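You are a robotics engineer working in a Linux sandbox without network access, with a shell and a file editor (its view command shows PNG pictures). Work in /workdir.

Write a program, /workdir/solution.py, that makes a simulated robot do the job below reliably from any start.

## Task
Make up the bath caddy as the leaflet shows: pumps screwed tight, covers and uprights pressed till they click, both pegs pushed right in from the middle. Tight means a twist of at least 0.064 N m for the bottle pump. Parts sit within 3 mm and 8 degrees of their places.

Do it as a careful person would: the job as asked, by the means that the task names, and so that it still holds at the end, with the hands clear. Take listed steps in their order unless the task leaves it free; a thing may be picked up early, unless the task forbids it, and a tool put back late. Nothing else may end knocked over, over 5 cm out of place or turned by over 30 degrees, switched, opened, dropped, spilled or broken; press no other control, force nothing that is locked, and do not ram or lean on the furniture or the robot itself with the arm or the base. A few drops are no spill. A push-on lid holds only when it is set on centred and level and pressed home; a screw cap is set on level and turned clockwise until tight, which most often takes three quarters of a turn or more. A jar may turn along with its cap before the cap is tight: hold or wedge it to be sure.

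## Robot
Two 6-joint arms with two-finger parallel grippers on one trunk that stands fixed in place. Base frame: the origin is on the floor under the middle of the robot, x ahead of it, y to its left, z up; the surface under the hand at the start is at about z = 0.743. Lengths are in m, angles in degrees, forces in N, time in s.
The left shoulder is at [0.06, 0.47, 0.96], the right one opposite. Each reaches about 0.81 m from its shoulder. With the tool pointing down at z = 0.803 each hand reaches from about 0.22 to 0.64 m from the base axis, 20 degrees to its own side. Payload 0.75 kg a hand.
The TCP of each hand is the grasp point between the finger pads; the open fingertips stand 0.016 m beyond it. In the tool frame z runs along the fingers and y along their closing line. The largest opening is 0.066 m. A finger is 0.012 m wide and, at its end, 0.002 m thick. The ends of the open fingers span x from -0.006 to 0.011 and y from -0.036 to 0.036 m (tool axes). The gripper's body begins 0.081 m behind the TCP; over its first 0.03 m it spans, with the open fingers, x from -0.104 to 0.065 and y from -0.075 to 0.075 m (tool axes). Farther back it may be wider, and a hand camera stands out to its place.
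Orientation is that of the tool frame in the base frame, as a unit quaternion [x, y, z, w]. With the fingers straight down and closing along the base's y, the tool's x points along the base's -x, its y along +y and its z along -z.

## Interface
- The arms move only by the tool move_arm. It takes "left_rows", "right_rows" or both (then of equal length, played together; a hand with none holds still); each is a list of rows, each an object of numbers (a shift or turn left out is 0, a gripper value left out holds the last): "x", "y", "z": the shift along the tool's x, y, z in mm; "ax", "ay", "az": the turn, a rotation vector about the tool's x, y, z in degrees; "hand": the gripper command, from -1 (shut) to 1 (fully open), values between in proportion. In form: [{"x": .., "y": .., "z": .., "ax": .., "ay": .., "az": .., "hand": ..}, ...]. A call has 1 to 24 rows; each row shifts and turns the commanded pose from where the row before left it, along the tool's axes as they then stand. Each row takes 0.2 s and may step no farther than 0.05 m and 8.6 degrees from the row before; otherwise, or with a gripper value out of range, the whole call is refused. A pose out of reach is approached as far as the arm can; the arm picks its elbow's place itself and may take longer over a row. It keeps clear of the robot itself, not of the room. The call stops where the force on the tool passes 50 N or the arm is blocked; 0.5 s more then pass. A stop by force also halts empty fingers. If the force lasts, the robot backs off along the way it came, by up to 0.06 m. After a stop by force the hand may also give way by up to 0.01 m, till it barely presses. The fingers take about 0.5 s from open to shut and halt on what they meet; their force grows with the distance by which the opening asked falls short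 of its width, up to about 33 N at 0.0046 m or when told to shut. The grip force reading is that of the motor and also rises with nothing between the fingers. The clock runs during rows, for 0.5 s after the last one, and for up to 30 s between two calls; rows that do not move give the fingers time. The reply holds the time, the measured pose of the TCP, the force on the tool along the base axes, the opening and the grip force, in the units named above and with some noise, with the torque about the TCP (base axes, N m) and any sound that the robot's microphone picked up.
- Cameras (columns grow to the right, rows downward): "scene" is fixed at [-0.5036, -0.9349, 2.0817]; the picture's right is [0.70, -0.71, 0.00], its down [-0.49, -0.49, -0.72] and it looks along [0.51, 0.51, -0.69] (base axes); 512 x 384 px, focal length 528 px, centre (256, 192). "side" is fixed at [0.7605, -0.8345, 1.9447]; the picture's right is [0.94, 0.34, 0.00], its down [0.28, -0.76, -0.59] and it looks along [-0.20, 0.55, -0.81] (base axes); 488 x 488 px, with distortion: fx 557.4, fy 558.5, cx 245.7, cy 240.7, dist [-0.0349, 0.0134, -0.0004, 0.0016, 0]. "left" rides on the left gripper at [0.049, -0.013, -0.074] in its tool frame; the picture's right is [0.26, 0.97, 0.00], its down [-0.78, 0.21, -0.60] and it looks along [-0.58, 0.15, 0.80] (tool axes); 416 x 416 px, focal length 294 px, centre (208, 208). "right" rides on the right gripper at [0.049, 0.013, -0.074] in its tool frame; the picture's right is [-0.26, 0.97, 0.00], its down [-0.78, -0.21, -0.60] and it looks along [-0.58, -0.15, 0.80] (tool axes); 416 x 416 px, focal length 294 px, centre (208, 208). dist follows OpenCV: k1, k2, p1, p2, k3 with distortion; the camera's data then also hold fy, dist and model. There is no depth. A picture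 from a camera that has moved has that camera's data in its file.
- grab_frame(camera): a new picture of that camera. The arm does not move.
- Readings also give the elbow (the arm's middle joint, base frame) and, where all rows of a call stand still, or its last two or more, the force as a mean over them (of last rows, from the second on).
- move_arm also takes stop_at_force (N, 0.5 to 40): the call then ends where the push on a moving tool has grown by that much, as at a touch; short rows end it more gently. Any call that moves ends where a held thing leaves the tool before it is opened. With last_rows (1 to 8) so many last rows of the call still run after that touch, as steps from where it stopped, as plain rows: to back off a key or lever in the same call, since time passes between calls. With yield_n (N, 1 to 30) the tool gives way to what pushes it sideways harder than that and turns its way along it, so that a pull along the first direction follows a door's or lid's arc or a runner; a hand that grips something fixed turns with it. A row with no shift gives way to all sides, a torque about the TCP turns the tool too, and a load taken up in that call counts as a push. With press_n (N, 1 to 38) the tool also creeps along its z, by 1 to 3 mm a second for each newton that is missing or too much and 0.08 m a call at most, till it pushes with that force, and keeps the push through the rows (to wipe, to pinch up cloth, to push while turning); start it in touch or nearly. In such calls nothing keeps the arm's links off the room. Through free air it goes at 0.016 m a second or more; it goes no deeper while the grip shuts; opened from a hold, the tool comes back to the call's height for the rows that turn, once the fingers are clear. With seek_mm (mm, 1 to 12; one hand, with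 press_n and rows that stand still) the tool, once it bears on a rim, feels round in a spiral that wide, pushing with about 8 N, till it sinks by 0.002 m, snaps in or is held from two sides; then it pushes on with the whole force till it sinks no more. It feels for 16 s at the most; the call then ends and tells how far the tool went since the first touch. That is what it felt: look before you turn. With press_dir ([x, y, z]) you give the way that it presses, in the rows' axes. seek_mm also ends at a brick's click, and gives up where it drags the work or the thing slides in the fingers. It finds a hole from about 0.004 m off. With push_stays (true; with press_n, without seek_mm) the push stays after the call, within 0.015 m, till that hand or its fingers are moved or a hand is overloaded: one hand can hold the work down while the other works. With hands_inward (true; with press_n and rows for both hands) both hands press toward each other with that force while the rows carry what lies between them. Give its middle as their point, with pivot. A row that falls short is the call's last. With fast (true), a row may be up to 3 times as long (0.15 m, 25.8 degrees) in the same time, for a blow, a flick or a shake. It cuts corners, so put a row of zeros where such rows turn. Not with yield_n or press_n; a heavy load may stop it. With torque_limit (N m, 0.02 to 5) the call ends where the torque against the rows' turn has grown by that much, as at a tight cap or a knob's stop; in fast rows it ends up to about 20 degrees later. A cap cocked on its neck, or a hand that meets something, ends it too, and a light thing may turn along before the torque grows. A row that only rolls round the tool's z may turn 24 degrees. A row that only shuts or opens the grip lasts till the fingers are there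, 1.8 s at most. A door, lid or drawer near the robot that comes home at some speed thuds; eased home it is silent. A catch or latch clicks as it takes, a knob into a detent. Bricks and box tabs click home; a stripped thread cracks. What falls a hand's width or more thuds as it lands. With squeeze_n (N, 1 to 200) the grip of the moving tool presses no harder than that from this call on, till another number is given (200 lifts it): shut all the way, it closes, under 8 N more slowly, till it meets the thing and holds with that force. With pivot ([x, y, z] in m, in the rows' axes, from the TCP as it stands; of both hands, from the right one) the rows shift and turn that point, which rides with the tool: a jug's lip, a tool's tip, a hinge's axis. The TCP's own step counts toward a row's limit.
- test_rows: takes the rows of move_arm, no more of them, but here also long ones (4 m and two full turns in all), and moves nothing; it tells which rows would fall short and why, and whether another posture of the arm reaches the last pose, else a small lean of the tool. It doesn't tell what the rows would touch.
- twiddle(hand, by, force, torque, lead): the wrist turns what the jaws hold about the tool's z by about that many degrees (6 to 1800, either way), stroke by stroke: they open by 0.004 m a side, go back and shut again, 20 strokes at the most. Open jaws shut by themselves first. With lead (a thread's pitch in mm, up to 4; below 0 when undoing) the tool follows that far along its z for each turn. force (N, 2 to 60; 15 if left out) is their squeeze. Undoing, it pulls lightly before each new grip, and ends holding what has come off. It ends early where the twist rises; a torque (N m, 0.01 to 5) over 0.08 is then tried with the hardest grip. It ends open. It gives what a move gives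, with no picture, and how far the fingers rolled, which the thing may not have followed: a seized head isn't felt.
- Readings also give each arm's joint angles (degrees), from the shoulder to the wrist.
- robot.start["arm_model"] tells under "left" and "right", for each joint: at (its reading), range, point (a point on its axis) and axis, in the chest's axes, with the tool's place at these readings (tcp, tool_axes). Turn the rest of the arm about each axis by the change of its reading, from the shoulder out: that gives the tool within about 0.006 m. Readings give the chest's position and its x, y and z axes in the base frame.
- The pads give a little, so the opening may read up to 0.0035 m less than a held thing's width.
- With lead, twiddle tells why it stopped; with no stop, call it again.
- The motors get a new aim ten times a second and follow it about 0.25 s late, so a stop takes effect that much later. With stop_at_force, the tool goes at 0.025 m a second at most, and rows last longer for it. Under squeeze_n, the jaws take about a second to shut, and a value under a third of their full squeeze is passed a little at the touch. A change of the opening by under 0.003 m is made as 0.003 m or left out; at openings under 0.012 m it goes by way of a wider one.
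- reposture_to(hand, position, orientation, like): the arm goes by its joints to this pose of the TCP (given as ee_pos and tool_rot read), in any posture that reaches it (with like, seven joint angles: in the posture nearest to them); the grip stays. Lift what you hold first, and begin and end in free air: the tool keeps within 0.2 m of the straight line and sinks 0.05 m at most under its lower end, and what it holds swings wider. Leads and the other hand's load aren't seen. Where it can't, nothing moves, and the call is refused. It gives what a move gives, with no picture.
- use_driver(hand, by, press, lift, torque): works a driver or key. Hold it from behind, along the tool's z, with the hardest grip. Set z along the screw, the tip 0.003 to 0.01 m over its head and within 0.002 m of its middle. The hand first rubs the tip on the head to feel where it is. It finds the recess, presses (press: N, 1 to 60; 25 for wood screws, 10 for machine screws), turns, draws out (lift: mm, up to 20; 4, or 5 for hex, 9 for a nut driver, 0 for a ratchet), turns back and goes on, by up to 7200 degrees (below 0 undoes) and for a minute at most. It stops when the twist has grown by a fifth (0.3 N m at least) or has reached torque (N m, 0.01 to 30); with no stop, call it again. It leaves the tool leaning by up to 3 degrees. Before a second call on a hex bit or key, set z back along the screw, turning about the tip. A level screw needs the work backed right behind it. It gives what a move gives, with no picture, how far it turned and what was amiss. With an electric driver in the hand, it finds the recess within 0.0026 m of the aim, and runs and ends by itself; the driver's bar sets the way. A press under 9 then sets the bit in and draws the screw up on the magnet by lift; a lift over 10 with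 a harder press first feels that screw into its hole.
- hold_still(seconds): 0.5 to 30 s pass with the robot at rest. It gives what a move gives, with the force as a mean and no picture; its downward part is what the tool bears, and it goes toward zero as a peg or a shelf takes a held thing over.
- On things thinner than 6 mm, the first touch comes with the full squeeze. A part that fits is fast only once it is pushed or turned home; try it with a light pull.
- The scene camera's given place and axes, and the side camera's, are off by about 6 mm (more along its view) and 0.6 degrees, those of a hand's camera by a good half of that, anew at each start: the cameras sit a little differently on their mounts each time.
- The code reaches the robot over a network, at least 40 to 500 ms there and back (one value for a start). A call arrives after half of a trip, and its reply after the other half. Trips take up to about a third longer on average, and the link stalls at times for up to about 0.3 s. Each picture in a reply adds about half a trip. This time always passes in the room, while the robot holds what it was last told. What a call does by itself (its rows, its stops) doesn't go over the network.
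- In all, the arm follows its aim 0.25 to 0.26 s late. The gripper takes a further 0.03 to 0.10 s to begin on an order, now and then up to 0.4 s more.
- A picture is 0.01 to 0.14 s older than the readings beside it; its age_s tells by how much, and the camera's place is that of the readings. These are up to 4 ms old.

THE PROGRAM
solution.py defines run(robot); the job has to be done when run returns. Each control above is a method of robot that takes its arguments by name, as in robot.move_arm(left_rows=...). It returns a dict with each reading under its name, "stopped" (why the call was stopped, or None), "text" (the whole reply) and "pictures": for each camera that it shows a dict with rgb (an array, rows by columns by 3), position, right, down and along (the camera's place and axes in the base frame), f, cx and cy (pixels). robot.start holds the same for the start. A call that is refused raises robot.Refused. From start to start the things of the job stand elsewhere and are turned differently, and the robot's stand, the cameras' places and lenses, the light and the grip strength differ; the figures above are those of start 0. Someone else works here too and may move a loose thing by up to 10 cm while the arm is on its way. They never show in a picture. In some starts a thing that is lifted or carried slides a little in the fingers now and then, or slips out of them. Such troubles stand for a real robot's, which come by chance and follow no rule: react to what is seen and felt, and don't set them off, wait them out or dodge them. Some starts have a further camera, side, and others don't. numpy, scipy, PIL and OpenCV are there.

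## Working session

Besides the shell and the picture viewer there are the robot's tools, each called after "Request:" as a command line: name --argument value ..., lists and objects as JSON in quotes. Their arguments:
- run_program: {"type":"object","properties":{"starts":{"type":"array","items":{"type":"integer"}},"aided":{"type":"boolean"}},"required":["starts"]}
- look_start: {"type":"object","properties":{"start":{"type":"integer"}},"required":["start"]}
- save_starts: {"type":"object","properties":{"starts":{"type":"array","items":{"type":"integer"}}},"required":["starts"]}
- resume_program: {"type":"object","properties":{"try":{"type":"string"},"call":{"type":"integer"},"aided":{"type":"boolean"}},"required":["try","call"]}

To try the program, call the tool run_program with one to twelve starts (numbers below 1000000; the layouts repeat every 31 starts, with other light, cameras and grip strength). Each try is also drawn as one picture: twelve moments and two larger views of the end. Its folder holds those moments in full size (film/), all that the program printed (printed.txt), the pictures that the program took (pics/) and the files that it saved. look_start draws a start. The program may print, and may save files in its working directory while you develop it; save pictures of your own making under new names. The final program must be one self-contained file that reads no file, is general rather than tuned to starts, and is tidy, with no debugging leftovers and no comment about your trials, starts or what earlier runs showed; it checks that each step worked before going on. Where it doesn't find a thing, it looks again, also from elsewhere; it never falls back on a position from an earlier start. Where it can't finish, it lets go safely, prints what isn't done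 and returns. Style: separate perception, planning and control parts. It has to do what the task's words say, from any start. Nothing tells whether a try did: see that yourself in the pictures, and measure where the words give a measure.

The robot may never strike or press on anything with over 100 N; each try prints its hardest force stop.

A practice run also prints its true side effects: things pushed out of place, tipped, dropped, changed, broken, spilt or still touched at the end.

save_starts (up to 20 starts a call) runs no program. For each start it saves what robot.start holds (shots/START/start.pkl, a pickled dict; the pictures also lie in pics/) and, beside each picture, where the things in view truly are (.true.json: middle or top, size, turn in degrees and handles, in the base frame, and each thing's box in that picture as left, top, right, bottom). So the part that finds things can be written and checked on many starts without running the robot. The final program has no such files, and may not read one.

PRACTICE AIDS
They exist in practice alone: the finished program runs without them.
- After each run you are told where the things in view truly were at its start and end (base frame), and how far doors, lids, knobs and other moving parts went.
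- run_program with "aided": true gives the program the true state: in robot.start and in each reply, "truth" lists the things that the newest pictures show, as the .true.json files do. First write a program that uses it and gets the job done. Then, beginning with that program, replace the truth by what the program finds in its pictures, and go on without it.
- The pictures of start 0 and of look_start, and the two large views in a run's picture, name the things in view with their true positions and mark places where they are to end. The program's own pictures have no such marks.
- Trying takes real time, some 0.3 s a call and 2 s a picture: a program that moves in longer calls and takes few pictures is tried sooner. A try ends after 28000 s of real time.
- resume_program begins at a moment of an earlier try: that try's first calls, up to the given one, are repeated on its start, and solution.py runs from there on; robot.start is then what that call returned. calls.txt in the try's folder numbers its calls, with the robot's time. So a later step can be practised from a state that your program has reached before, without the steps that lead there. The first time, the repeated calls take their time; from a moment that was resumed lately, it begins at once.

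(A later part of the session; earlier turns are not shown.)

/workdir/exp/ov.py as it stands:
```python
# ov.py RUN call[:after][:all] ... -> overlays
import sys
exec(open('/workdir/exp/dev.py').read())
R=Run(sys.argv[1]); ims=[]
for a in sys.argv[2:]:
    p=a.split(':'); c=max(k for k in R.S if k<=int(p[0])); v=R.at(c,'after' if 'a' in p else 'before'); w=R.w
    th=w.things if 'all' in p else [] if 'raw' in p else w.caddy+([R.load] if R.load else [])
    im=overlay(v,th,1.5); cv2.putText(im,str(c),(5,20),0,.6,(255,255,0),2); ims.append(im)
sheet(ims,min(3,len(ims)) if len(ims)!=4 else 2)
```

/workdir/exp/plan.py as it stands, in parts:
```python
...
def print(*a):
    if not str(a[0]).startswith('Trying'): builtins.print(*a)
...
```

```bash
cd /workdir; cat src/44_detect.py; grep -n -A45 "^class Shape" src/30_shapes.py
```

```text
# ======================================================================================================
# Perception: finding things
# ======================================================================================================

WORK_AREA = np.array([[0.18, -0.72], [0.92, 0.72]])
CELL = 2.5 * MM
LEVELS = np.array([5, 12, 21, 33, 46, 58, 74, 92])


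class ColourGrid:
    """For cells on levels over the table, how many views show each colour there."""

    def __init__(self, views, table, known, area=WORK_AREA):
        self.views, self.table, self.corner = views, table, area[0]
        self.screens = [carry(thing.pose, corners) for thing in known for corners in thing.shape.solids]
        self.size = tuple(int(n) for n in (area[1] - area[0]) / CELL)
        self._counts = {}

    def counts(self, height):
        if height not in self._counts:
            counts = np.zeros((len(LABELS), self.size[0] * self.size[1]), np.uint8)
            for view in self.views:
                flat = flatten(view, view.labels, self.corner, self.size, CELL, self.table + height, cv2.INTER_NEAREST)
                self._blank_hidden(flat, view.eye, self.table + height)
                cells = np.flatnonzero(flat)
                counts[flat.flat[cells], cells] += 1
            self._counts[height] = counts.reshape(len(LABELS), *self.size[::-1])
        return self._counts[height]

    def _blank_hidden(self, flat, eye, z):
        for corners in self.screens:
            if corners[:, 2].max() > z:
                stretch = (eye[2] - z) / np.maximum(eye[2] - np.maximum(corners[:, 2:], z), 0.04)
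                shadow = (eye[:2] + (corners[:, :2] - eye[:2]) * stretch - self.corner) / CELL
                cv2.fillConvexPoly(flat, cv2.convexHull(shadow.round().astype(np.int32)), 0)

    def share(self, colours, height):
        counts = self.counts(height)
        matching = counts[[LABELS.index(colour) for colour in colours]].sum(0, dtype=np.float32)
        return matching / (counts.sum(0, dtype=np.float32) + 0.7)

    def filled(self, colours, height):
        """How likely each cell lies inside something of these colours: no view sees the mat through it."""
        return self.share(colours, height) * np.clip(1 - 2.5 * self.share(["mat"], height), 0, 1)


def find_mat(grid):
    """The mat, as a tall block that has everything on the table inside it."""
    mask = cv2.morphologyEx(np.uint8(grid.share(["mat"], 0.0) > 0.6), cv2.MORPH_OPEN, np.ones((7, 7)))
    patches, _ = ndimage.label(cv2.dilate(mask, np.ones((9, 9))))
    patches *= mask
    sizes = np.bincount(patches.ravel())
    cells = np.argwhere((sizes[patches] > sizes[1:].max() / 4) & (patches > 0))[:, ::-1]
    centre, size, yaw = cv2.minAreaRect(np.float32(cells * CELL + grid.corner))
    return solid("mat", block(*np.array(size) / MM, 2000), pose=shift(*centre, grid.table) @ turn("z", yaw))


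def find_leaflet(grid):
    """The leaflet on its stand, if the line shows along which its white foot meets the mat."""
    paper = grid.share(["white", "wood"], 9 * MM) - grid.share(["mat"], 9 * MM)
    paper[:, :int((0.55 - grid.corner[0]) / CELL)] = 0
    cells = (np.stack(np.meshgrid(np.arange(101), np.arange(221), 0), -1)[:, :, 0] - [50, 110, 0]) * CELL
    best, leaflet = 0.4, []
    for yaw, width in itertools.product(range(-18, 19), np.arange(0.38, 0.48, 0.015)):
        back, along, _ = np.moveaxis(carry(turn("z", -yaw), cells), -1, 0)
        pattern = np.where((back > 0) & (np.abs(along) < width / 2), 1, -1) * (np.abs(back) < 0.02) * (np.abs(along) < 0.26)
        scores = cv2.matchTemplate(paper, np.float32(pattern / np.abs(pattern).sum()), cv2.TM_CCORR)
        _, score, _, corner = cv2.minMaxLoc(scores)
        if score > best:
            best, pose = score, shift(*(np.add(corner, (50, 110)) * CELL + grid.corner), grid.table) @ turn("z", yaw)
            board = np.vstack([block((-3, 200), width / MM + 15, (0, 1)), block((165, 200), width / MM + 15, (329, 330))])
            leaflet = [(board, pose)]
    return [solid("leaflet", board, pose=pose) for board, pose in leaflet]


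def resting_pose(kind, rest, scale):
    """The pose of a thing that rests with its middle over the origin."""
    corners = carry(rest.attitude, kind.shape.corners)
    return shift(*-corners.mean(0)[:2], rest.lift * MM * scale - corners[:, 2].min()) @ rest.attitude


@functools.cache
def stencil(kind, rest, scale):
    """Points inside and just around a resting thing on a few levels, with weights that sum to zero."""
    to_thing = inverse(resting_pose(kind, rest, scale))
    rng = np.random.default_rng(0)
    corners = carry(inverse(to_thing), kind.shape.corners)
    spots = rng.uniform(corners.min(0)[:2] - 0.012, corners.max(0)[:2] + 0.012, (4000, 2))
    heights = [h * MM * scale for h in LEVELS if h > rest.hidden and h * MM * scale < corners[:, 2].max()]
    gaps = np.array([kind.shape.distance(carry(to_thing, np.c_[spots, np.full(len(spots), h)])) for h in heights])
    beside = np.minimum.accumulate(gaps[::-1])[::-1]
    used = np.unique(np.linspace(0, len(heights) - 1, 3).round().astype(int))
    rows = []
    for sign, zone in ((1, gaps[used] < 0), (-1, (beside[used] > 0.002) & (beside[used] < 0.01))):
        level, spot = rng.permutation(np.argwhere(zone))[:90].T
        rows.append(np.c_[spots[spot], level, np.full(len(spot), sign / len(spot))])
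    return [heights[i] for i in used], np.vstack(rows)


def propose(world, grid, kind, rest, floor, taken, count):
    """The likeliest places of a thing that rests in a given way, by its colours in the grid."""
    heights, points = stencil(kind, rest, world.scale)
    filled = np.array([grid.filled(kind.colours, floor + height) for height in heights])
    for layer, height in zip(filled, heights):
        j, i = np.nonzero(layer > 0.1)
        cells = np.c_[np.c_[i, j] * CELL + grid.corner, np.full(len(i), grid.table + floor + height)]
        layer[j, i] *= (distance_to(taken, cells, 0.002) > 0.001) & (world.mat.distance(cells) < 0.0)
    stride = 2 if kind.shape.radius > 0.08 else 1
    seeds = np.argwhere(cv2.blur(filled.max(0), (5, 5))[::stride, ::stride] > 0.25) * stride
    if not len(seeds):
        return []
    pad = int(np.linalg.norm(points[:, :2], axis=1).max() / CELL) + 2
    filled = np.pad(filled, ((0, 0), (pad, pad), (pad, pad)))
    strides = np.array(filled.strides) // filled.itemsize
    yaws = np.linspace(0, rest.period, max(1, round(rest.period * pad / 200)), endpoint=False)
    scores = np.zeros((len(yaws), len(seeds)), np.float32)
    for row, yaw in zip(scores, yaws):
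        spots = (points[:, :2] @ turn("z", yaw)[:2, :2].T / CELL).round()
        offsets = np.c_[points[:, 2], spots[:, ::-1] + pad].astype(int) @ strides
        row[:] = filled.ravel()[(seeds @ strides[1:])[:, None] + offsets] @ points[:, 3].astype(np.float32)
    proposals = []
    while len(proposals) < count and scores.max() > 0.12:
        y, s = np.unravel_index(scores.argmax(), scores.shape)
        place = shift(*seeds[s, ::-1] * CELL + grid.corner, grid.table + floor) @ turn("z", yaws[y])
        proposals.append((scores[y, s], Thing(kind, place @ resting_pose(kind, rest, world.scale), rest)))
        alike = np.abs(wrap(yaws - yaws[y], rest.period or 360)) < 20
        apart = np.linalg.norm(seeds - seeds[s], axis=1) * CELL
        scores[np.ix_(alike, apart < max(0.012, 0.15 * pad * CELL))] = 0
        scores[:, apart < 0.06] *= 0.88
    return proposals


def racked(world, kind):
    """The things of a kind that the racks' slots could hold, whichever way round the racks are."""
    return [Thing(kind, rack.pose @ shift(x * MM * world.scale) @ resting_pose(kind, rest, world.scale), rest)
            for rack in world.fixtures
            for x in {x * s for name, x in SLOTS.get(rack.kind.name, ()) for s in (-1, 1) if name == kind.name}
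            for rest in kind.rests if rest.hidden]


def distance_to(things, points, limit):
    """Each point's distance from the nearest of the things, or the limit if that is less."""
    flat = points.reshape(-1, 3)
    gaps, columns = np.full(len(flat), float(limit)), np.ascontiguousarray(flat.T)
    least, most = columns.min(1, initial=np.inf), columns.max(1, initial=-np.inf)
    for thing in things:
        corners = thing.corners
        low, high = corners.min(0) - limit, corners.max(0) + limit
        if np.all((low < most) & (high > least)):
            near = np.flatnonzero(columns[2] < high[2])
            for axis in (1, 0):
                values = columns[axis, near]
                near = near[(values > low[axis]) & (values < high[axis])]
            for chunk in np.split(near, np.arange(5000, len(near), 5000)) if len(near) else ():
                gaps[chunk] = np.minimum(gaps[chunk], thing.distance(flat[chunk]))
    return gaps.reshape(points.shape[:-1])


def colour_support(thing, views, others):
    """The shares of a thing's pictured body that show its own colours, and that show the mat."""
    core = carry(thing.pose, thing.shape.core)
    labels = np.concatenate([sample(view.labels, view.project(core), cv2.INTER_NEAREST)
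                             * unhidden(core, view.eye, others) for view in views])
    shares = np.bincount(labels, minlength=len(LABELS)) / max(np.count_nonzero(labels), 1)
    return sum(shares[LABELS.index(colour)] for colour in thing.kind.colours), shares[LABELS.index("mat")]


def confirm(thing, views, others):
    """Fit a thing to the views, and score from 0 to 1 how well they bear it out."""
    views = best_views(thing, views, 7)
    thing.score = 0.0
    if not views:
        return 0.0
    spread = leeway() if thing.rest.firm else leeway(10, 1, 4)
    before, edges = 0.25, fit_things([thing], views, others, spread, (7, 4, 2))
    while edges > before + 0.03:
        before, edges = edges, fit_things([thing], views, others, spread, (4, 3, 2))
    own, mat = colour_support(thing, views, others)
    thing.score = edges * min(1.0, 0.3 + own / 0.6) * max(0.0, 1 - mat)
    return thing.score


def streakiness(cover, views, others):
    """How uneven the shades are across a cover's bottom end: its open end shows the streaks inside."""
    radius, outward = cover.shape.corners[:, 0].max(), -cover.pose[:3, 2]
    disc = carry(cover.pose, np.vstack([circle(0.52 * radius * ring, 0, 6 * ring) for ring in (1, 2, 3)]))
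    spreads, weights = [0.108], [1.0]
    for view in views:
        sight = view.eye - cover.pose[:3, 3]
        if unit(sight) @ outward > 0.25 and view.room_at(disc).min() > 1 and unhidden(disc, view.eye, others).all():
            spreads.append(log_colour(sample(view.image, view.project(disc)))[:, 2].std())
            weights.append((sight @ outward / (sight @ sight)) ** 2)
    return np.average(spreads, weights=weights)


def end_for_end(thing):
    """The pose of a thing turned over within its own outline."""
    return thing.pose @ about(thing.shape.middle, turn("x", 180))


def better_way_round(thing, views, others):
    """The thing, or the same turned end for end if the views bear that out better."""
    if thing.kind.name == "cover" and thing.rest.period:
        turned = Thing(thing.kind, end_for_end(thing), thing.rest, thing.score)
        return max(thing, turned, key=lambda cover: streakiness(cover, views, others))
    turned = Thing(thing.kind, about(thing.middle, turn("z", 180)) @ thing.pose, thing.rest)
    return turned if thing.rest.period == 360 and confirm(turned, views, others) > thing.score else thing


def overlaps(thing, others):
    return np.mean(distance_to(others, carry(thing.pose, thing.shape.core), 0.0) < -MM) > 0.3


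def detect(world, grid, kind, count, others, floors=(0.0,)):
    """Up to count things of a kind in the grid's views, the surest first, apart from the others."""
    proposals = [proposal for floor in floors for rest in kind.rests
                 for proposal in propose(world, grid, kind, rest, floor, others, 20 + 5 * count)]
    proposals = racked(world, kind) + [thing for _, thing in sorted(proposals, key=lambda pair: -pair[0])]
    rivals = [other for other in others if "rack" not in other.kind.name and other is not world.base]
    tried, found = [], []
    while proposals and len(tried) < 25 + 15 * count and sum(thing.score > 0.6 for thing in found) < count:
        for thing in proposals[:4 + 5 * count]:
            confirm(thing, grid.views, others)
            tried.append(thing)
        del proposals[:4 + 5 * count]
        found = []
        for thing in sorted(tried, key=lambda thing: -thing.score):
            if thing.score > 0.3 and len(found) < count and not overlaps(thing, rivals + found):
                found.append(thing)
    world.runner_up = max([t.score for t in tried if not overlaps(t, found)], default=0) #DEV
    return [better_way_round(thing, grid.views, others) for thing in found]
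39:class Shape:
40-    """A union of convex solids, with the edges that a camera sees on it and points all over its skin.
41-
42-    Solids are given by their corners; marks are closed outlines on a face, such as the rim of a pocket.
43-    """
44-
45-    def __init__(self, solids, marks=(), pitch=4.0):
46-        hulls = [ConvexHull(corners * MM) for corners in solids]
47-        faces = [np.unique(hull.equations.round(7), axis=0) for hull in hulls]
48-        self.solids = [hull.points for hull in hulls]
49-        self.planes = np.vstack(faces)
50-        self.first_plane = np.cumsum([0] + [len(planes) for planes in faces[:-1]])
51-        edges = [edge for hull in hulls for edge in self._hull_edges(hull)]
52-        for outline in marks:
53-            normal = unit(np.cross(outline[1] - outline[0], outline[2] - outline[1]))
54-            edges += [(a * MM, b * MM, normal, normal) for a, b in zip(outline, np.roll(outline, -1, 0))]
55-        self._sample_edges(edges, pitch * MM)
56-        corners = np.vstack(self.solids)
57-        scatter = np.random.default_rng(0).uniform(corners.min(0), corners.max(0), (1000, 3))
58-        self.core = scatter[self.distance(scatter) < -MM][:80]
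59-        self.skin = skin(solids, max(6.0, np.ptp(corners, axis=0).max() / MM / 18))
60-        self.resize(1.0)
61-
62-    @staticmethod
63-    def _hull_edges(hull):
64-        for i, (corners, neighbours) in enumerate(zip(hull.simplices, hull.neighbors)):
65-            for opposite, j in enumerate(neighbours):
66-                normals = hull.equations[[i, j], :3]
67-                if i < j and normals[0] @ normals[1] < 0.9995:
68-                    yield (*hull.points[np.delete(corners, opposite)], *normals)
69-
70-    def _sample_edges(self, edges, pitch):
71-        rows = []
72-        for a, b, normal, other in edges:
73-            count = max(1, round(np.linalg.norm(b - a) / pitch))
74-            rows += [(a + (b - a) * (i + 0.5) / count, unit(b - a), normal, other) for i in range(count)]
75-        points, tangents, normals, others = np.swapaxes(np.array(rows), 0, 1)
76-        bend = np.sum(normals * others, 1)
77-        mark = bend > 0.9999
78-        probes = [points + 0.3 * MM * unit(v) for v in (normals - others, others - normals, normals + others)]
79-        keep = mark | np.all([self.distance(probe) > 0 for probe in probes], 0)
80-        self.points, self.tangents = points[keep], tangents[keep]
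81-        self.normals = np.stack([normals[keep], others[keep]])
82-        self.sharp = (mark | (bend < 0.6))[keep]
83-
84-    def resize(self, factor):
```

```bash
cd /workdir; export OMP_NUM_THREADS=1; awk '$1>=519 && $1<=560' runs/028_start11/log.txt | cut -d' ' -f1,3- | cut -c1-100 | grep -v -E "host" | head -40; echo; awk '$1>=626 && $1<=665' runs/028_start11/log.txt | cut -d' ' -f1,3- | cut -c1-100 | grep -v -E "host|over" | head -24;  python exp/ov.py 028_start11 523:a 527:a 533:a 631:a 635:a 640:a
```

```text
519 MOVE pump left 35 final cost 5.29 8.13 at [460.6 366.9 762.5] tilt 39.5 q [7 31 119 -71 40 2]
523 sight pump 0.82 [1 2.1]
524 down [0.6 -2.7 3.1 -0.2 -0.1 -0.4] op 32.6 32.6
527 shut [1.5 1.6 0.8 -0.1 -0.3 0.4] op 26.6 27.6
529 load 0.88 [-4.3 0.1 0.5 -0.2 0.7 0.4] op 26.6
529 roam
532 caddy 0.70 [0.6 0.1 -1.6 -0.3 0.2 0.1]
532 load 0.90 [-0.5 0 0.9 -0.2 -1.3 0.3] op 26.6
534 over [-0.3 -0.3 -1.4 -0.1 0.1 -0]
535 gate 71.2 [0.5 0.6 62.8 0.1 -0.1 0.1]
537 over [-0.1 0.5 -0.7 -0 0.2 0.1]
538 gate 8.50 [1.9 -2.7 9.1 -0.6 -0.4 0.1]
541 load 0.84 [-0.7 0.2 1 0 -0.5 -0.1] op 26.6
541 caddy 0.63 [-1.2 -0.1 0.6 0.1 0.1 -0.2]
543 over [0.2 -0.1 -0.3 -0 0 0.1]
544 gate 8.50 [1.8 -2.5 8.6 -0.7 -0.6 -0.1]
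546 load 0.79 [-0.2 0.1 0.3 -0 -0.5 0.1] op 26.6
546 caddy 0.54 [-0 0.1 0.2 0 -0.2 -0.1]
548 over [-0.3 0.1 -0.8 0.1 0 -0.1]
549 gate 8.50 [1.6 -2.9 8.7 -0.5 -0.7 -0.4]
552 load 0.83 [-0.1 0 0.1 0 -0.2 -0] op 26.6
552 caddy 0.62 [0.2 0.1 -0.2 -0 0.1 -0.1]
554 over [0.6 0.2 -0.3 0.2 -0.1 -0]
555 gate 8.50 [2 -2 9 -0.4 -0.6 -0]
557 load 0.82 [-0 -0 0.1 0 -0.1 -0] op 26.6
557 caddy 0.60 [-1.4 0.9 0.7 0.2 -0.2 0.2]

626 MOVE pump left 9 final cost 0.27 2.53 at [387.9 450.6 758.6] tilt 28.6 q [-2 40 95 -2 74 -3]
629 sight pump 0.81 [3.5 1.2]
630 down [-0.2 -2.3 0.4 -0.1 0.2 -0.1] op 51.6 51.6
632 shut [0.4 1.3 -0.5 -0.1 -0.1 0.1] op 26.4 27.6
635 load 0.88 [0.3 0.2 -0.7 -0.1 1.1 0.2] op 26.4
635 roam
637 caddy 0.74 [-0 -0.7 -0.6 0 -0.3 1.6]
637 load 0.85 [-0.1 0 0.3 0 0.2 -0.1] op 26.4
641 gate 71.2 [0.4 0.7 62.1 0.1 -0.1 -0.1]
644 gate 8.50 [2.2 -1.7 9 -0.5 -0.7 0.2]
646 load 0.80 [-0.7 0.1 0.8 -0 0.3 0.1] op 26.4
646 caddy 0.61 [-2.2 -0.5 0.4 0 0.2 0.1]
650 gate 8.50 [2.7 -2.9 8.9 -0.6 -0.9 -0.1]
653 load 0.79 [-0.3 0 0.3 -0 -0.5 0] op 26.4
653 caddy 0.58 [-0.9 0.1 0.4 0 0 0]
657 gate 8.50 [2.4 -3.3 8.6 -0.7 -0.9 -0.3]
659 load 0.77 [-0.1 -0 0.1 0 -0.6 -0] op 26.4
659 caddy 0.61 [0.7 0.1 -0.2 0 -0.1 -0]
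663 gate 8.50 [1.4 -2.3 8.6 -0.6 -0.6 -0.1]
665 load 0.81 [0.2 -0 -0.2 -0 -0.6 0] op 26.4
665 caddy 0.61 [-0.5 0.3 0.2 0.1 -0 -0.2]
```

View /workdir/tmp/m.png

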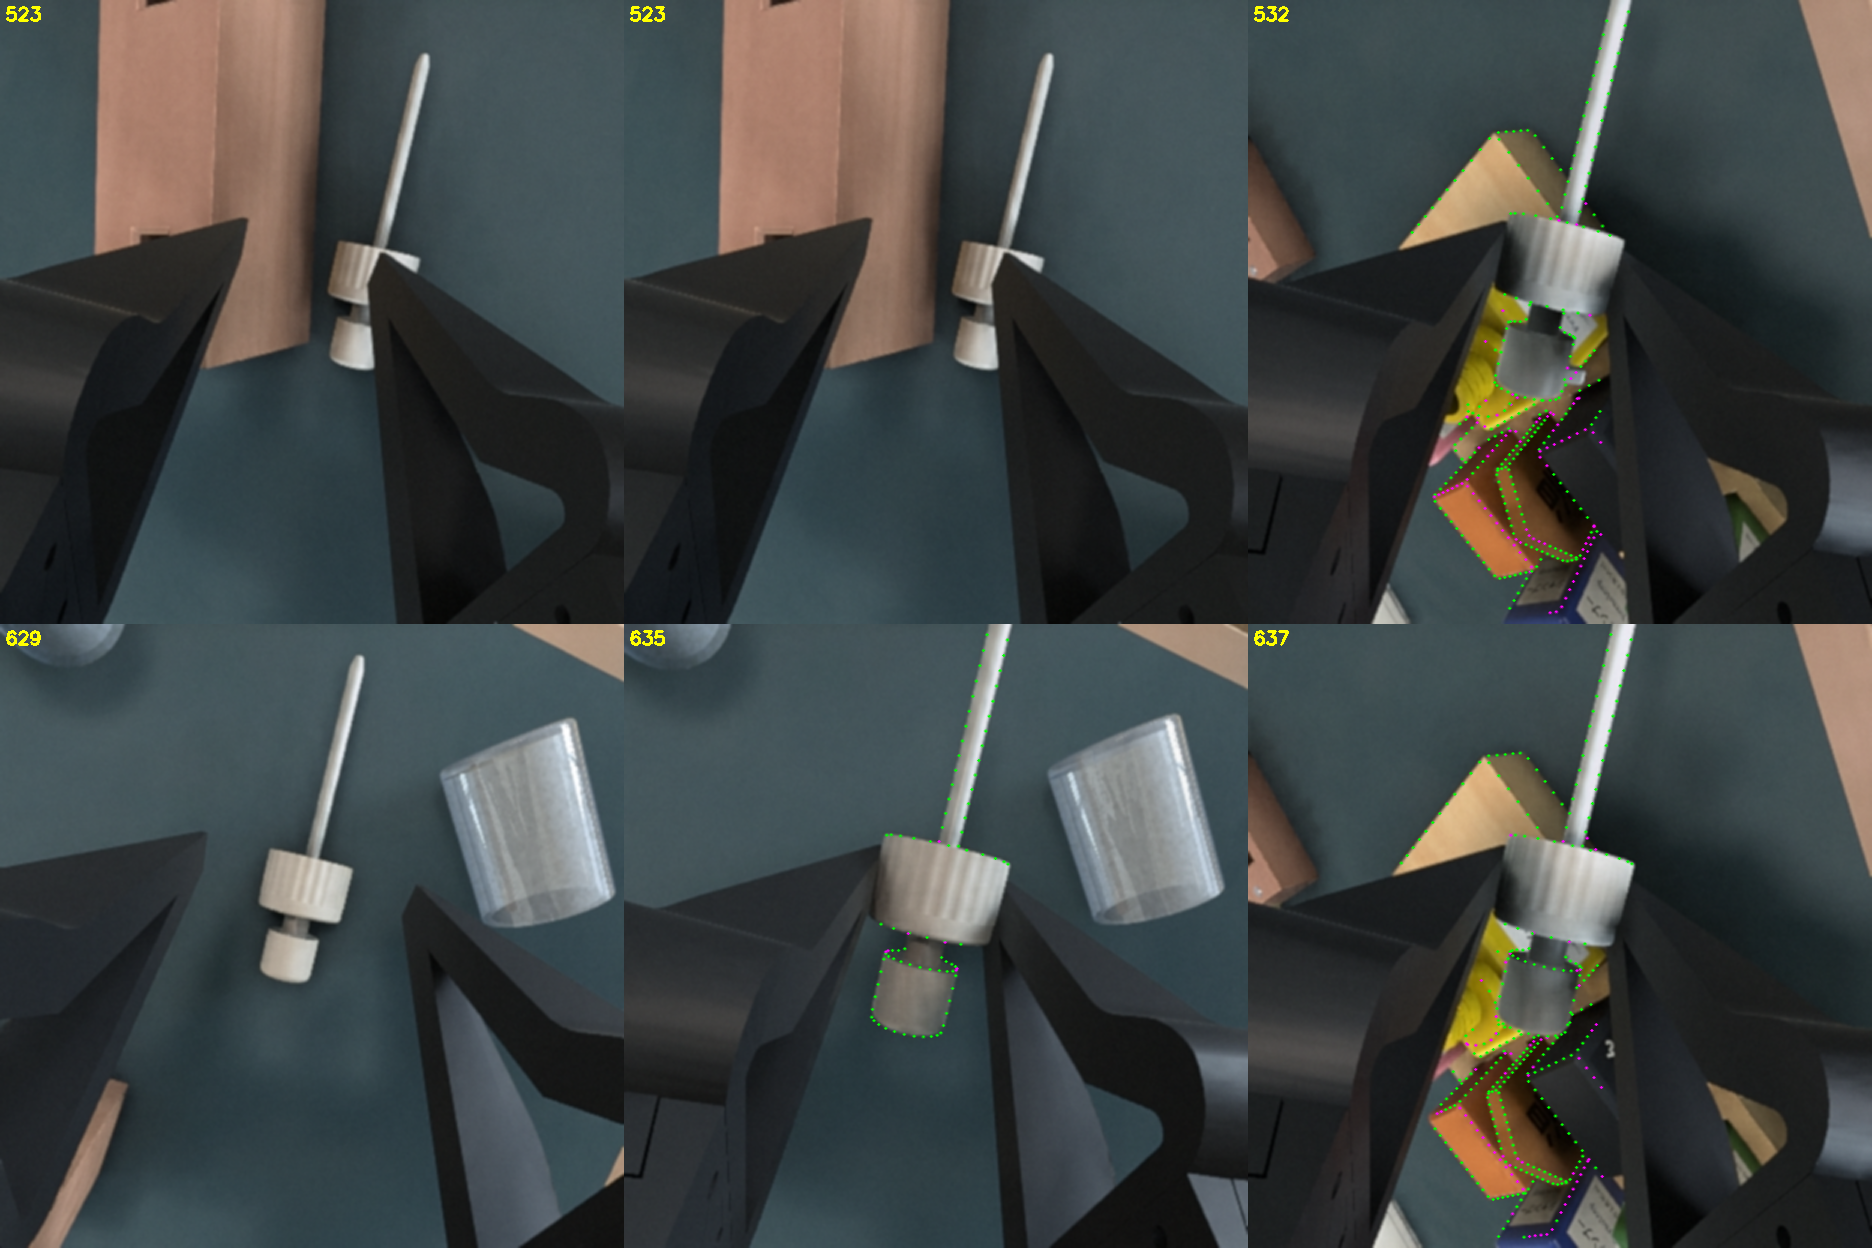

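```bash
cd /workdir; export OMP_NUM_THREADS=1; awk '$1>=709 && $1<=765' runs/028_start11/log.txt | cut -d' ' -f1,3- | cut -c1-100 | grep -E "MOVE|gate|roam|bottom|insp"; grep -n -A8 "^def pump\|^def bottle\|^def cover" src/35_parts.py | head -50; python exp/ov.py 028_start11 541:a 557:a 646:raw
```

```text
733 MOVE pump left 8 final cost 0.89 2.37 at [635.1 258.7 761.8] tilt 30.9 q [-10 55 62 -35 53 83]
745 gate 71.2 [-1.3 0.8 60.3 0.1 0.3 -0.2]
748 gate 8.50 [-0 -0.3 0.9 -0.1 -0.1 -0.1]
749 bottom [0 -0.9 0.1 -0.3 -0.1 -0.1]
754 inspect 0.81 [2 0.3] [0.2 -1.4 1.5]
81:def pump_rack_kind():
82-    holes = [rim(x, 0, 9.5, 9.5, 66) for _, x in SLOTS["pump rack"]]
83-    shape = Shape([block(250.5, 36.2, (0, 66))], holes, 6)
84-    return Kind("pump rack", shape, ("wood", "brown", "orange"), 180, (Rest(period=180),))
85-
86-
87-def token_rack_kind():
88-    slots = [rim(-85, 0, 14.5, 28.4, 25.5), rim(-20, 0, 14.5, 28.4, 25.5), rim(65, 0, 52, 12.4, 25.5)]
89-    shape = Shape([block(230.3, 52.2, (0, 25.7))], slots, 6)
--
106:def bottle_kind(colour):
107-    shape = Shape([block(41, 41, (0, 65.7)), drum(31.5, 65.7, 73.7), drum(18.4, 73.7, 87.8)], [circle(12.2, 87.8)])
108-    pinches = (Pinch((0, 0, 52), "y", 42), Pinch((0, 0, 60), "y", 42, 0.5),
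109-               *(Pinch((0, 0, 83), "y", 18.4, 2.0, spin) for spin in range(0, 90, 15)))
110-    return Kind(f"{colour} bottle", shape, (colour,), 90, (Rest(period=90), Rest(turn("x", 90))), pinches, 18)
111-
112-
113:def pump_kind():
114-    shape = Shape([drum(4.2, 0, 59), drum(26.4, 59, 76.2), drum(8.2, 76.2, 83), drum(16, 83, 97.2)], pitch=3)
115-    rests = (Rest(period=0, lift=6.5, hidden=66, firm=False), Rest(turn("y", 91), firm=False),
116-             Rest(turn("y", 104), firm=False))
117-    pinches = (Pinch((0, 0, 68.5), "y", 26), Pinch((0, 0, 72), "y", 26, 0.4),
118-               *(Pinch((0, 0, z), "y", 4.2, 4.5 - z / 20) for z in (8, 25, 42)))
119-    return Kind("pump", shape, ("white",), 0, rests, pinches, 18)
120-
121-
122:def cover_kind():
123-    rests = (Rest(period=0), Rest(turn("y", 90), 180))
124-    pinches = tuple(Pinch((0, 0, z), "y", 38.2, cost) for z, cost in ((36, 0), (24, 0.4), (11, 1.5)))
125-    return Kind("cover", Shape([drum(38.6, 0, 50.4)]), ("white",), 0, rests, pinches, 11)
126-
127-
128-def upright_kind():
129-    hole = [np.c_[np.full(4, 5.8 * s), rim(0, 163.6, 9.5, 9.3, 0)[::s, :2]] for s in (-1, 1)]
130-    shape = Shape([block(11.7, 26.1, (0, 22)), block(15.8, 34.2, (22, 147)), block(11.6, 24.2, (147, 176.5))], hole, 3)
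```

View /workdir/tmp/m.png

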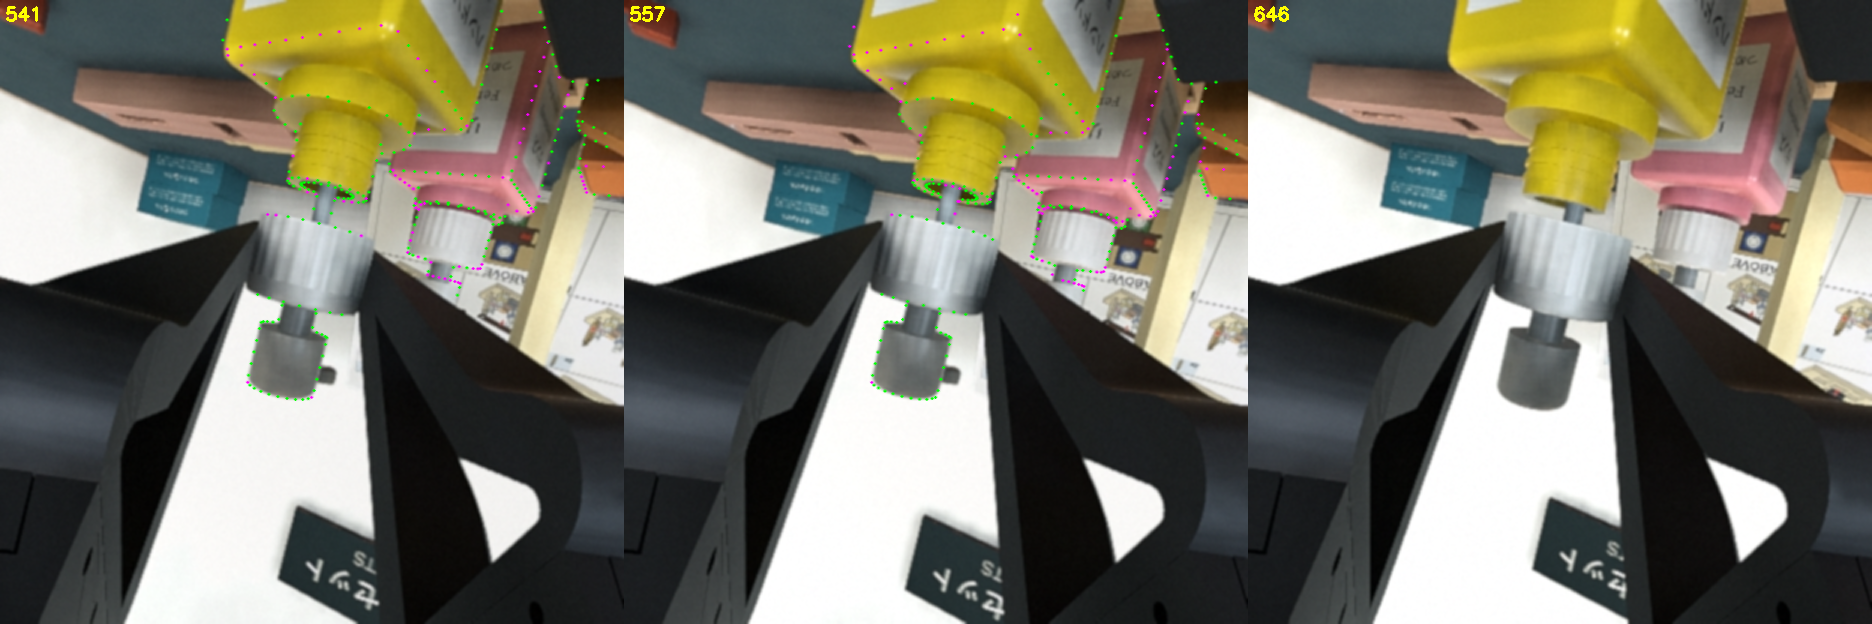

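```bash
cd /workdir; cat > tools/pecks <<'E'
#!/usr/bin/env python3
import sys,re,glob
for pat in sys.argv[1:]:
  for f in sorted(glob.glob(f'/workdir/runs/{pat}*/log.txt')):
    out=[];cur=None
    for l in open(f):
        p=l.split()
        if len(p)<3: continue
        if p[2]=='MOVE':
            cur=None
            if 'final' in p: cur=[p[3][:3],0,'',0]; out.append(cur)
        elif cur and p[2]=='gate':
            g=float(p[3]); z=float(p[6]); cur[3]=1
            if z>g-4: cur[1]+=1
        elif cur and p[2]=='slid': cur[3]=1; cur[1]+=float(p[3])<.62
        elif cur and p[2]=='roam' and not cur[3]: cur[2]='r'
    print(f.split('/')[-2],' '.join(f'{a}{b}{c}' for a,b,c,d in out if d))
E
chmod +x tools/pecks; tools/pecks 028 025 027; grep -n -A40 "^class Place" src/35_parts.py; sed -n 130,150p src/35_parts.py
```

```text
028_start11 tok0 bla0 ora0 blu0 pin0 gre0 yel0 pum0 pum3 pum1 pum12r pum12r pum0 cov0 cov0 cov0 cov0 cov0 upr0 upr0 han12 han12 han12 han11 peg0
028_start12 tok6
028_start13 tok0 bla0 ora0 blu0 pin0 gre0 yel0 pum1 pum1 pum0 pum6 cov1 cov1r cov0 cov0 cov1 cov0 cov0 upr0 upr0r han0 peg0 peg0
028_start14 tok0 bla0 ora0 blu0 pin0 gre5 yel0 pum1 pum0 pum1 pum3r cov0 cov0 cov0 cov0r upr10
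028_start15 tok0 bla0 ora0 blu0 pin0 gre0 yel12r yel0 pum1 pum1 pum1 pum1 cov0 cov0 cov0 cov0 upr11
028_start16 tok0r bla0 ora0 blu0 pin0 gre0 yel0 pum6
025_start0 pum1 cov0 cov0 cov1
027_start0 cov0 upr0 upr0 han0 peg0 peg0
160:class Place:
161-    """Where the leaflet puts a part: x runs along the base to the right, y to its back."""
162-    part: str
163-    position: tuple
164-    gates: tuple            # heights over the landing at which the part has to enter something on its way down
165-    host: str = "base"      # what it goes into or onto
166-    fastening: str = ""
167-    spin: float = 0
168-    proud: float = 0        # how much higher it lands than it sits once it is screwed or pressed home
169-    short: float = 0        # how far back along its own x it lands, to be slid home from there
170-
171-    def __str__(self):
172-        x, y, _ = np.sign(self.position).astype(int)
173-        return " ".join(filter(None, [("", "back", "front")[y], ("", "right", "left")[x], self.part]))
174-
175-    def seat(self, scale):
176-        return shift(*np.array(self.position) * MM * scale) @ turn("z", self.spin)
177-
178-    def rise(self, scale):
179-        """From how high over its landing the part comes straight down."""
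180-        return (max(self.gates, default=18) * scale + 18) * MM
181-
182-
183-BOTTLE_POCKETS = {"blue": (-62, 38), "pink": (62, 38), "green": (-62, -38), "yellow": (62, -38)}
184-LEAFLET = (
185-    [Place("token", (0, 0, 6.3), (22,))],
186-    [Place("black soap", (0, -38, 6.3), (22,)), Place("orange soap", (0, 38, 6.3), (22,))],
187-    [Place(f"{colour} bottle", (*pocket, 6.3), (22,)) for colour, pocket in BOTTLE_POCKETS.items()],
188-    [Place("pump", (*pocket, 21), (67, 8), "bottle", "screw", proud=6) for pocket in BOTTLE_POCKETS.values()],
189-    [Place("cover", (*pocket, 74.2), (43, 22), "bottle", "press", proud=0.8) for pocket in BOTTLE_POCKETS.values()],
190-    [Place("upright", (108 * s, 0, 6), (21,), "base", "press", proud=1) for s in (-1, 1)],
191-    [Place("handle", (0, 0, 153), (30,), "upright")],
192-    [Place("peg", (102.2 * s, 0, 164.8), (), "upright", "squeeze", spin=90 - 90 * s, short=31) for s in (-1, 1)],
193-)
194-
195-
196-def finger_solids(opening):
197-    """The two fingers in the tool frame (mm), for an opening in metres."""
198-    sections = [block(x, y, (z, z)) for x, y, z in (
199-        ((-1.5, 8.5), (0, 1.2), 16.6), ((-17, 16.5), (3.5, 19.5), -24), ((-26, 29), (5.5, 26), -44),
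200-        ((-29, 29), (5.5, 26), -56), ((-22, 22), (5.5, 26), -73))]
    shape = Shape([block(11.7, 26.1, (0, 22)), block(15.8, 34.2, (22, 147)), block(11.6, 24.2, (147, 176.5))], hole, 3)
    rests = (Rest(turn("y", 90)), Rest(period=180, hidden=28, firm=False), Rest(turn("x", 90)))
    pinches = (*(Pinch((0, 0, z), "y", 34, abs(z - 110) / 50) for z in (35, 62, 90, 115, 137)),
               Pinch((0, 0, 130), "x", 16), Pinch((0, 0, 10), "y", 26, 3), Pinch((0, 0, 165), "y", 24, 2))
    return Kind("upright", shape, ("wood",), 180, rests, pinches)


def handle_kind():
    slots = [rim(108 * s, 0, 13.4, 25.2, 11.8) for s in (-1, 1)]
    pinches = tuple(Pinch((x, 0, 6.5), "y", 38, abs(x) / 30) for x in (0, -25, 25))
    return Kind("handle", Shape([block(260, 38, (0, 11.8))], slots, 5), ("brown",), 180, (Rest(period=180),), pinches)


def peg_kind():
    shank = np.vstack([block((0, 18.3), 8.1, (0, 8)), block((18.3, 24.9), 4.1, (0, 4))])
    shape = Shape([block((-21.8, 0), 13.9, (0, 16.2)), shank], pitch=2)
    rests = (Rest(), Rest(turn("x", 90)), Rest(turn("x", -90)), Rest(turn("x", 180)))
    return Kind("peg", shape, ("red",), 360, rests, (Pinch((-14, 0, 11), "y", 14), Pinch((-12, 0, 8), "z", 16.2)))


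SLOTS = {"pump rack": [("pump", 65.2 * i) for i in (-1.5, -0.5, 0.5, 1.5)],
```

```bash
cd /workdir; export OMP_NUM_THREADS=1; awk '$1>=1040 && $1<=1080' runs/028_start11/log.txt | cut -d' ' -f1,3- | cut -c1-100 | head -32;  awk '$1>=1340 && $1<=1451' runs/028_start11/log.txt | cut -d' ' -f1,3- | cut -c1-100 | grep -E "MOVE|gate|roam|bottom|insp" | tail -7; python exp/ov.py 028_start11 1052:a 1060:a 1451:a
```

```text
1040 caddy 0.78 [-0 -0.1 -0.2 0.1 0.1 0]
1040 inspect 0.80 [1.1 0.7] [-0.5 0.6 0.7]
1040 ===== handle cpu 76 real 1962
1040 MOVE handle right 14 final cost 1.10 1.88 at [274.9 -383 753.9] tilt 15.0 q [33 16 139 -19 36 -
1042 sight handle 0.85 [1.5 0.1]
1043 down [-1.6 -0.1 -0.4 -0.2 0.2 0.5] op 64.8 64.4
1046 shut [-0.6 -0 0 0.2 -0.2 -0.1] op 39.6 40.4
1049 load 0.86 [-0.1 -0.1 0.3 0 -0.2 -0.1] op 39.6
1052 caddy 0.68 [-0.2 1.2 1.1 -0.3 -0.2 0.3]
1052 host [0 0 0]
1052 host [0 0 0]
1052 load 0.85 [-0.1 -0.1 0.4 -0 0.4 0.1] op 39.6
1056 over [0.2 -0.8 -3.3 -0.3 0.1 -0.1]
1057 gate 31.9 [1.1 1.1 32.6 0.8 -0.7 -0]
1060 load 0.84 [-0 -0.1 0 0 -0.6 0] op 39.6
1060 caddy 0.67 [-0 -0.5 0 0.1 0.1 -0.1]
1060 host [0 0 0]
1060 host [0 0 0]
1064 over [-0 -0.1 0 -0.1 0 0]
1065 gate 31.9 [1.3 1.4 32.9 0.7 -0.6 -0]
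1068 load 0.86 [0.1 0.1 -0.2 -0 -0.6 0.1] op 39.6
1068 caddy 0.61 [0.1 0.1 0.2 0 0 -0.1]
1068 host [0 0 0]
1068 host [0 0 0]
1069 over [0.3 0.2 1.2 -0.1 -0.3 -0.1]
1070 gate 31.9 [0 1.7 32.6 1.1 -0.5 0]
1072 load 0.87 [0 0 -0.1 0 -0.7 0] op 39.6
1072 caddy 0.53 [-0.3 -0.2 0.1 -0.1 -0 -0.1]
1072 host [0 0 0]
1072 host [0 0 0]
1074 over [0.2 0.3 0.3 -0 0 0.1]
1075 gate 31.9 [0.7 2.1 32.6 1 -0.6 -0]
1427 gate 31.9 [0.7 2.6 33.8 1.3 -0.7 -0.1]
1432 gate 31.9 [1.1 1.3 33.7 0.8 -0.6 -0.1]
1437 gate 31.9 [-1.1 4 27 0.7 -0.4 0.3]
1438 bottom [-1.5 3.9 1.3 0.6 -0.2 0.3]
1443 inspect 0.79 [6.5 0.9] [-6.5 1 -0.1]
1451 inspect more 0.73 [1.9 2.2] [-1.8 -0.7 0.5]
1451 MOVE peg right 93 final cost 0.90 2.34 at [412 -358.5 756.2] tilt 30.0 q [23 45 84 -8 80 -12]
```

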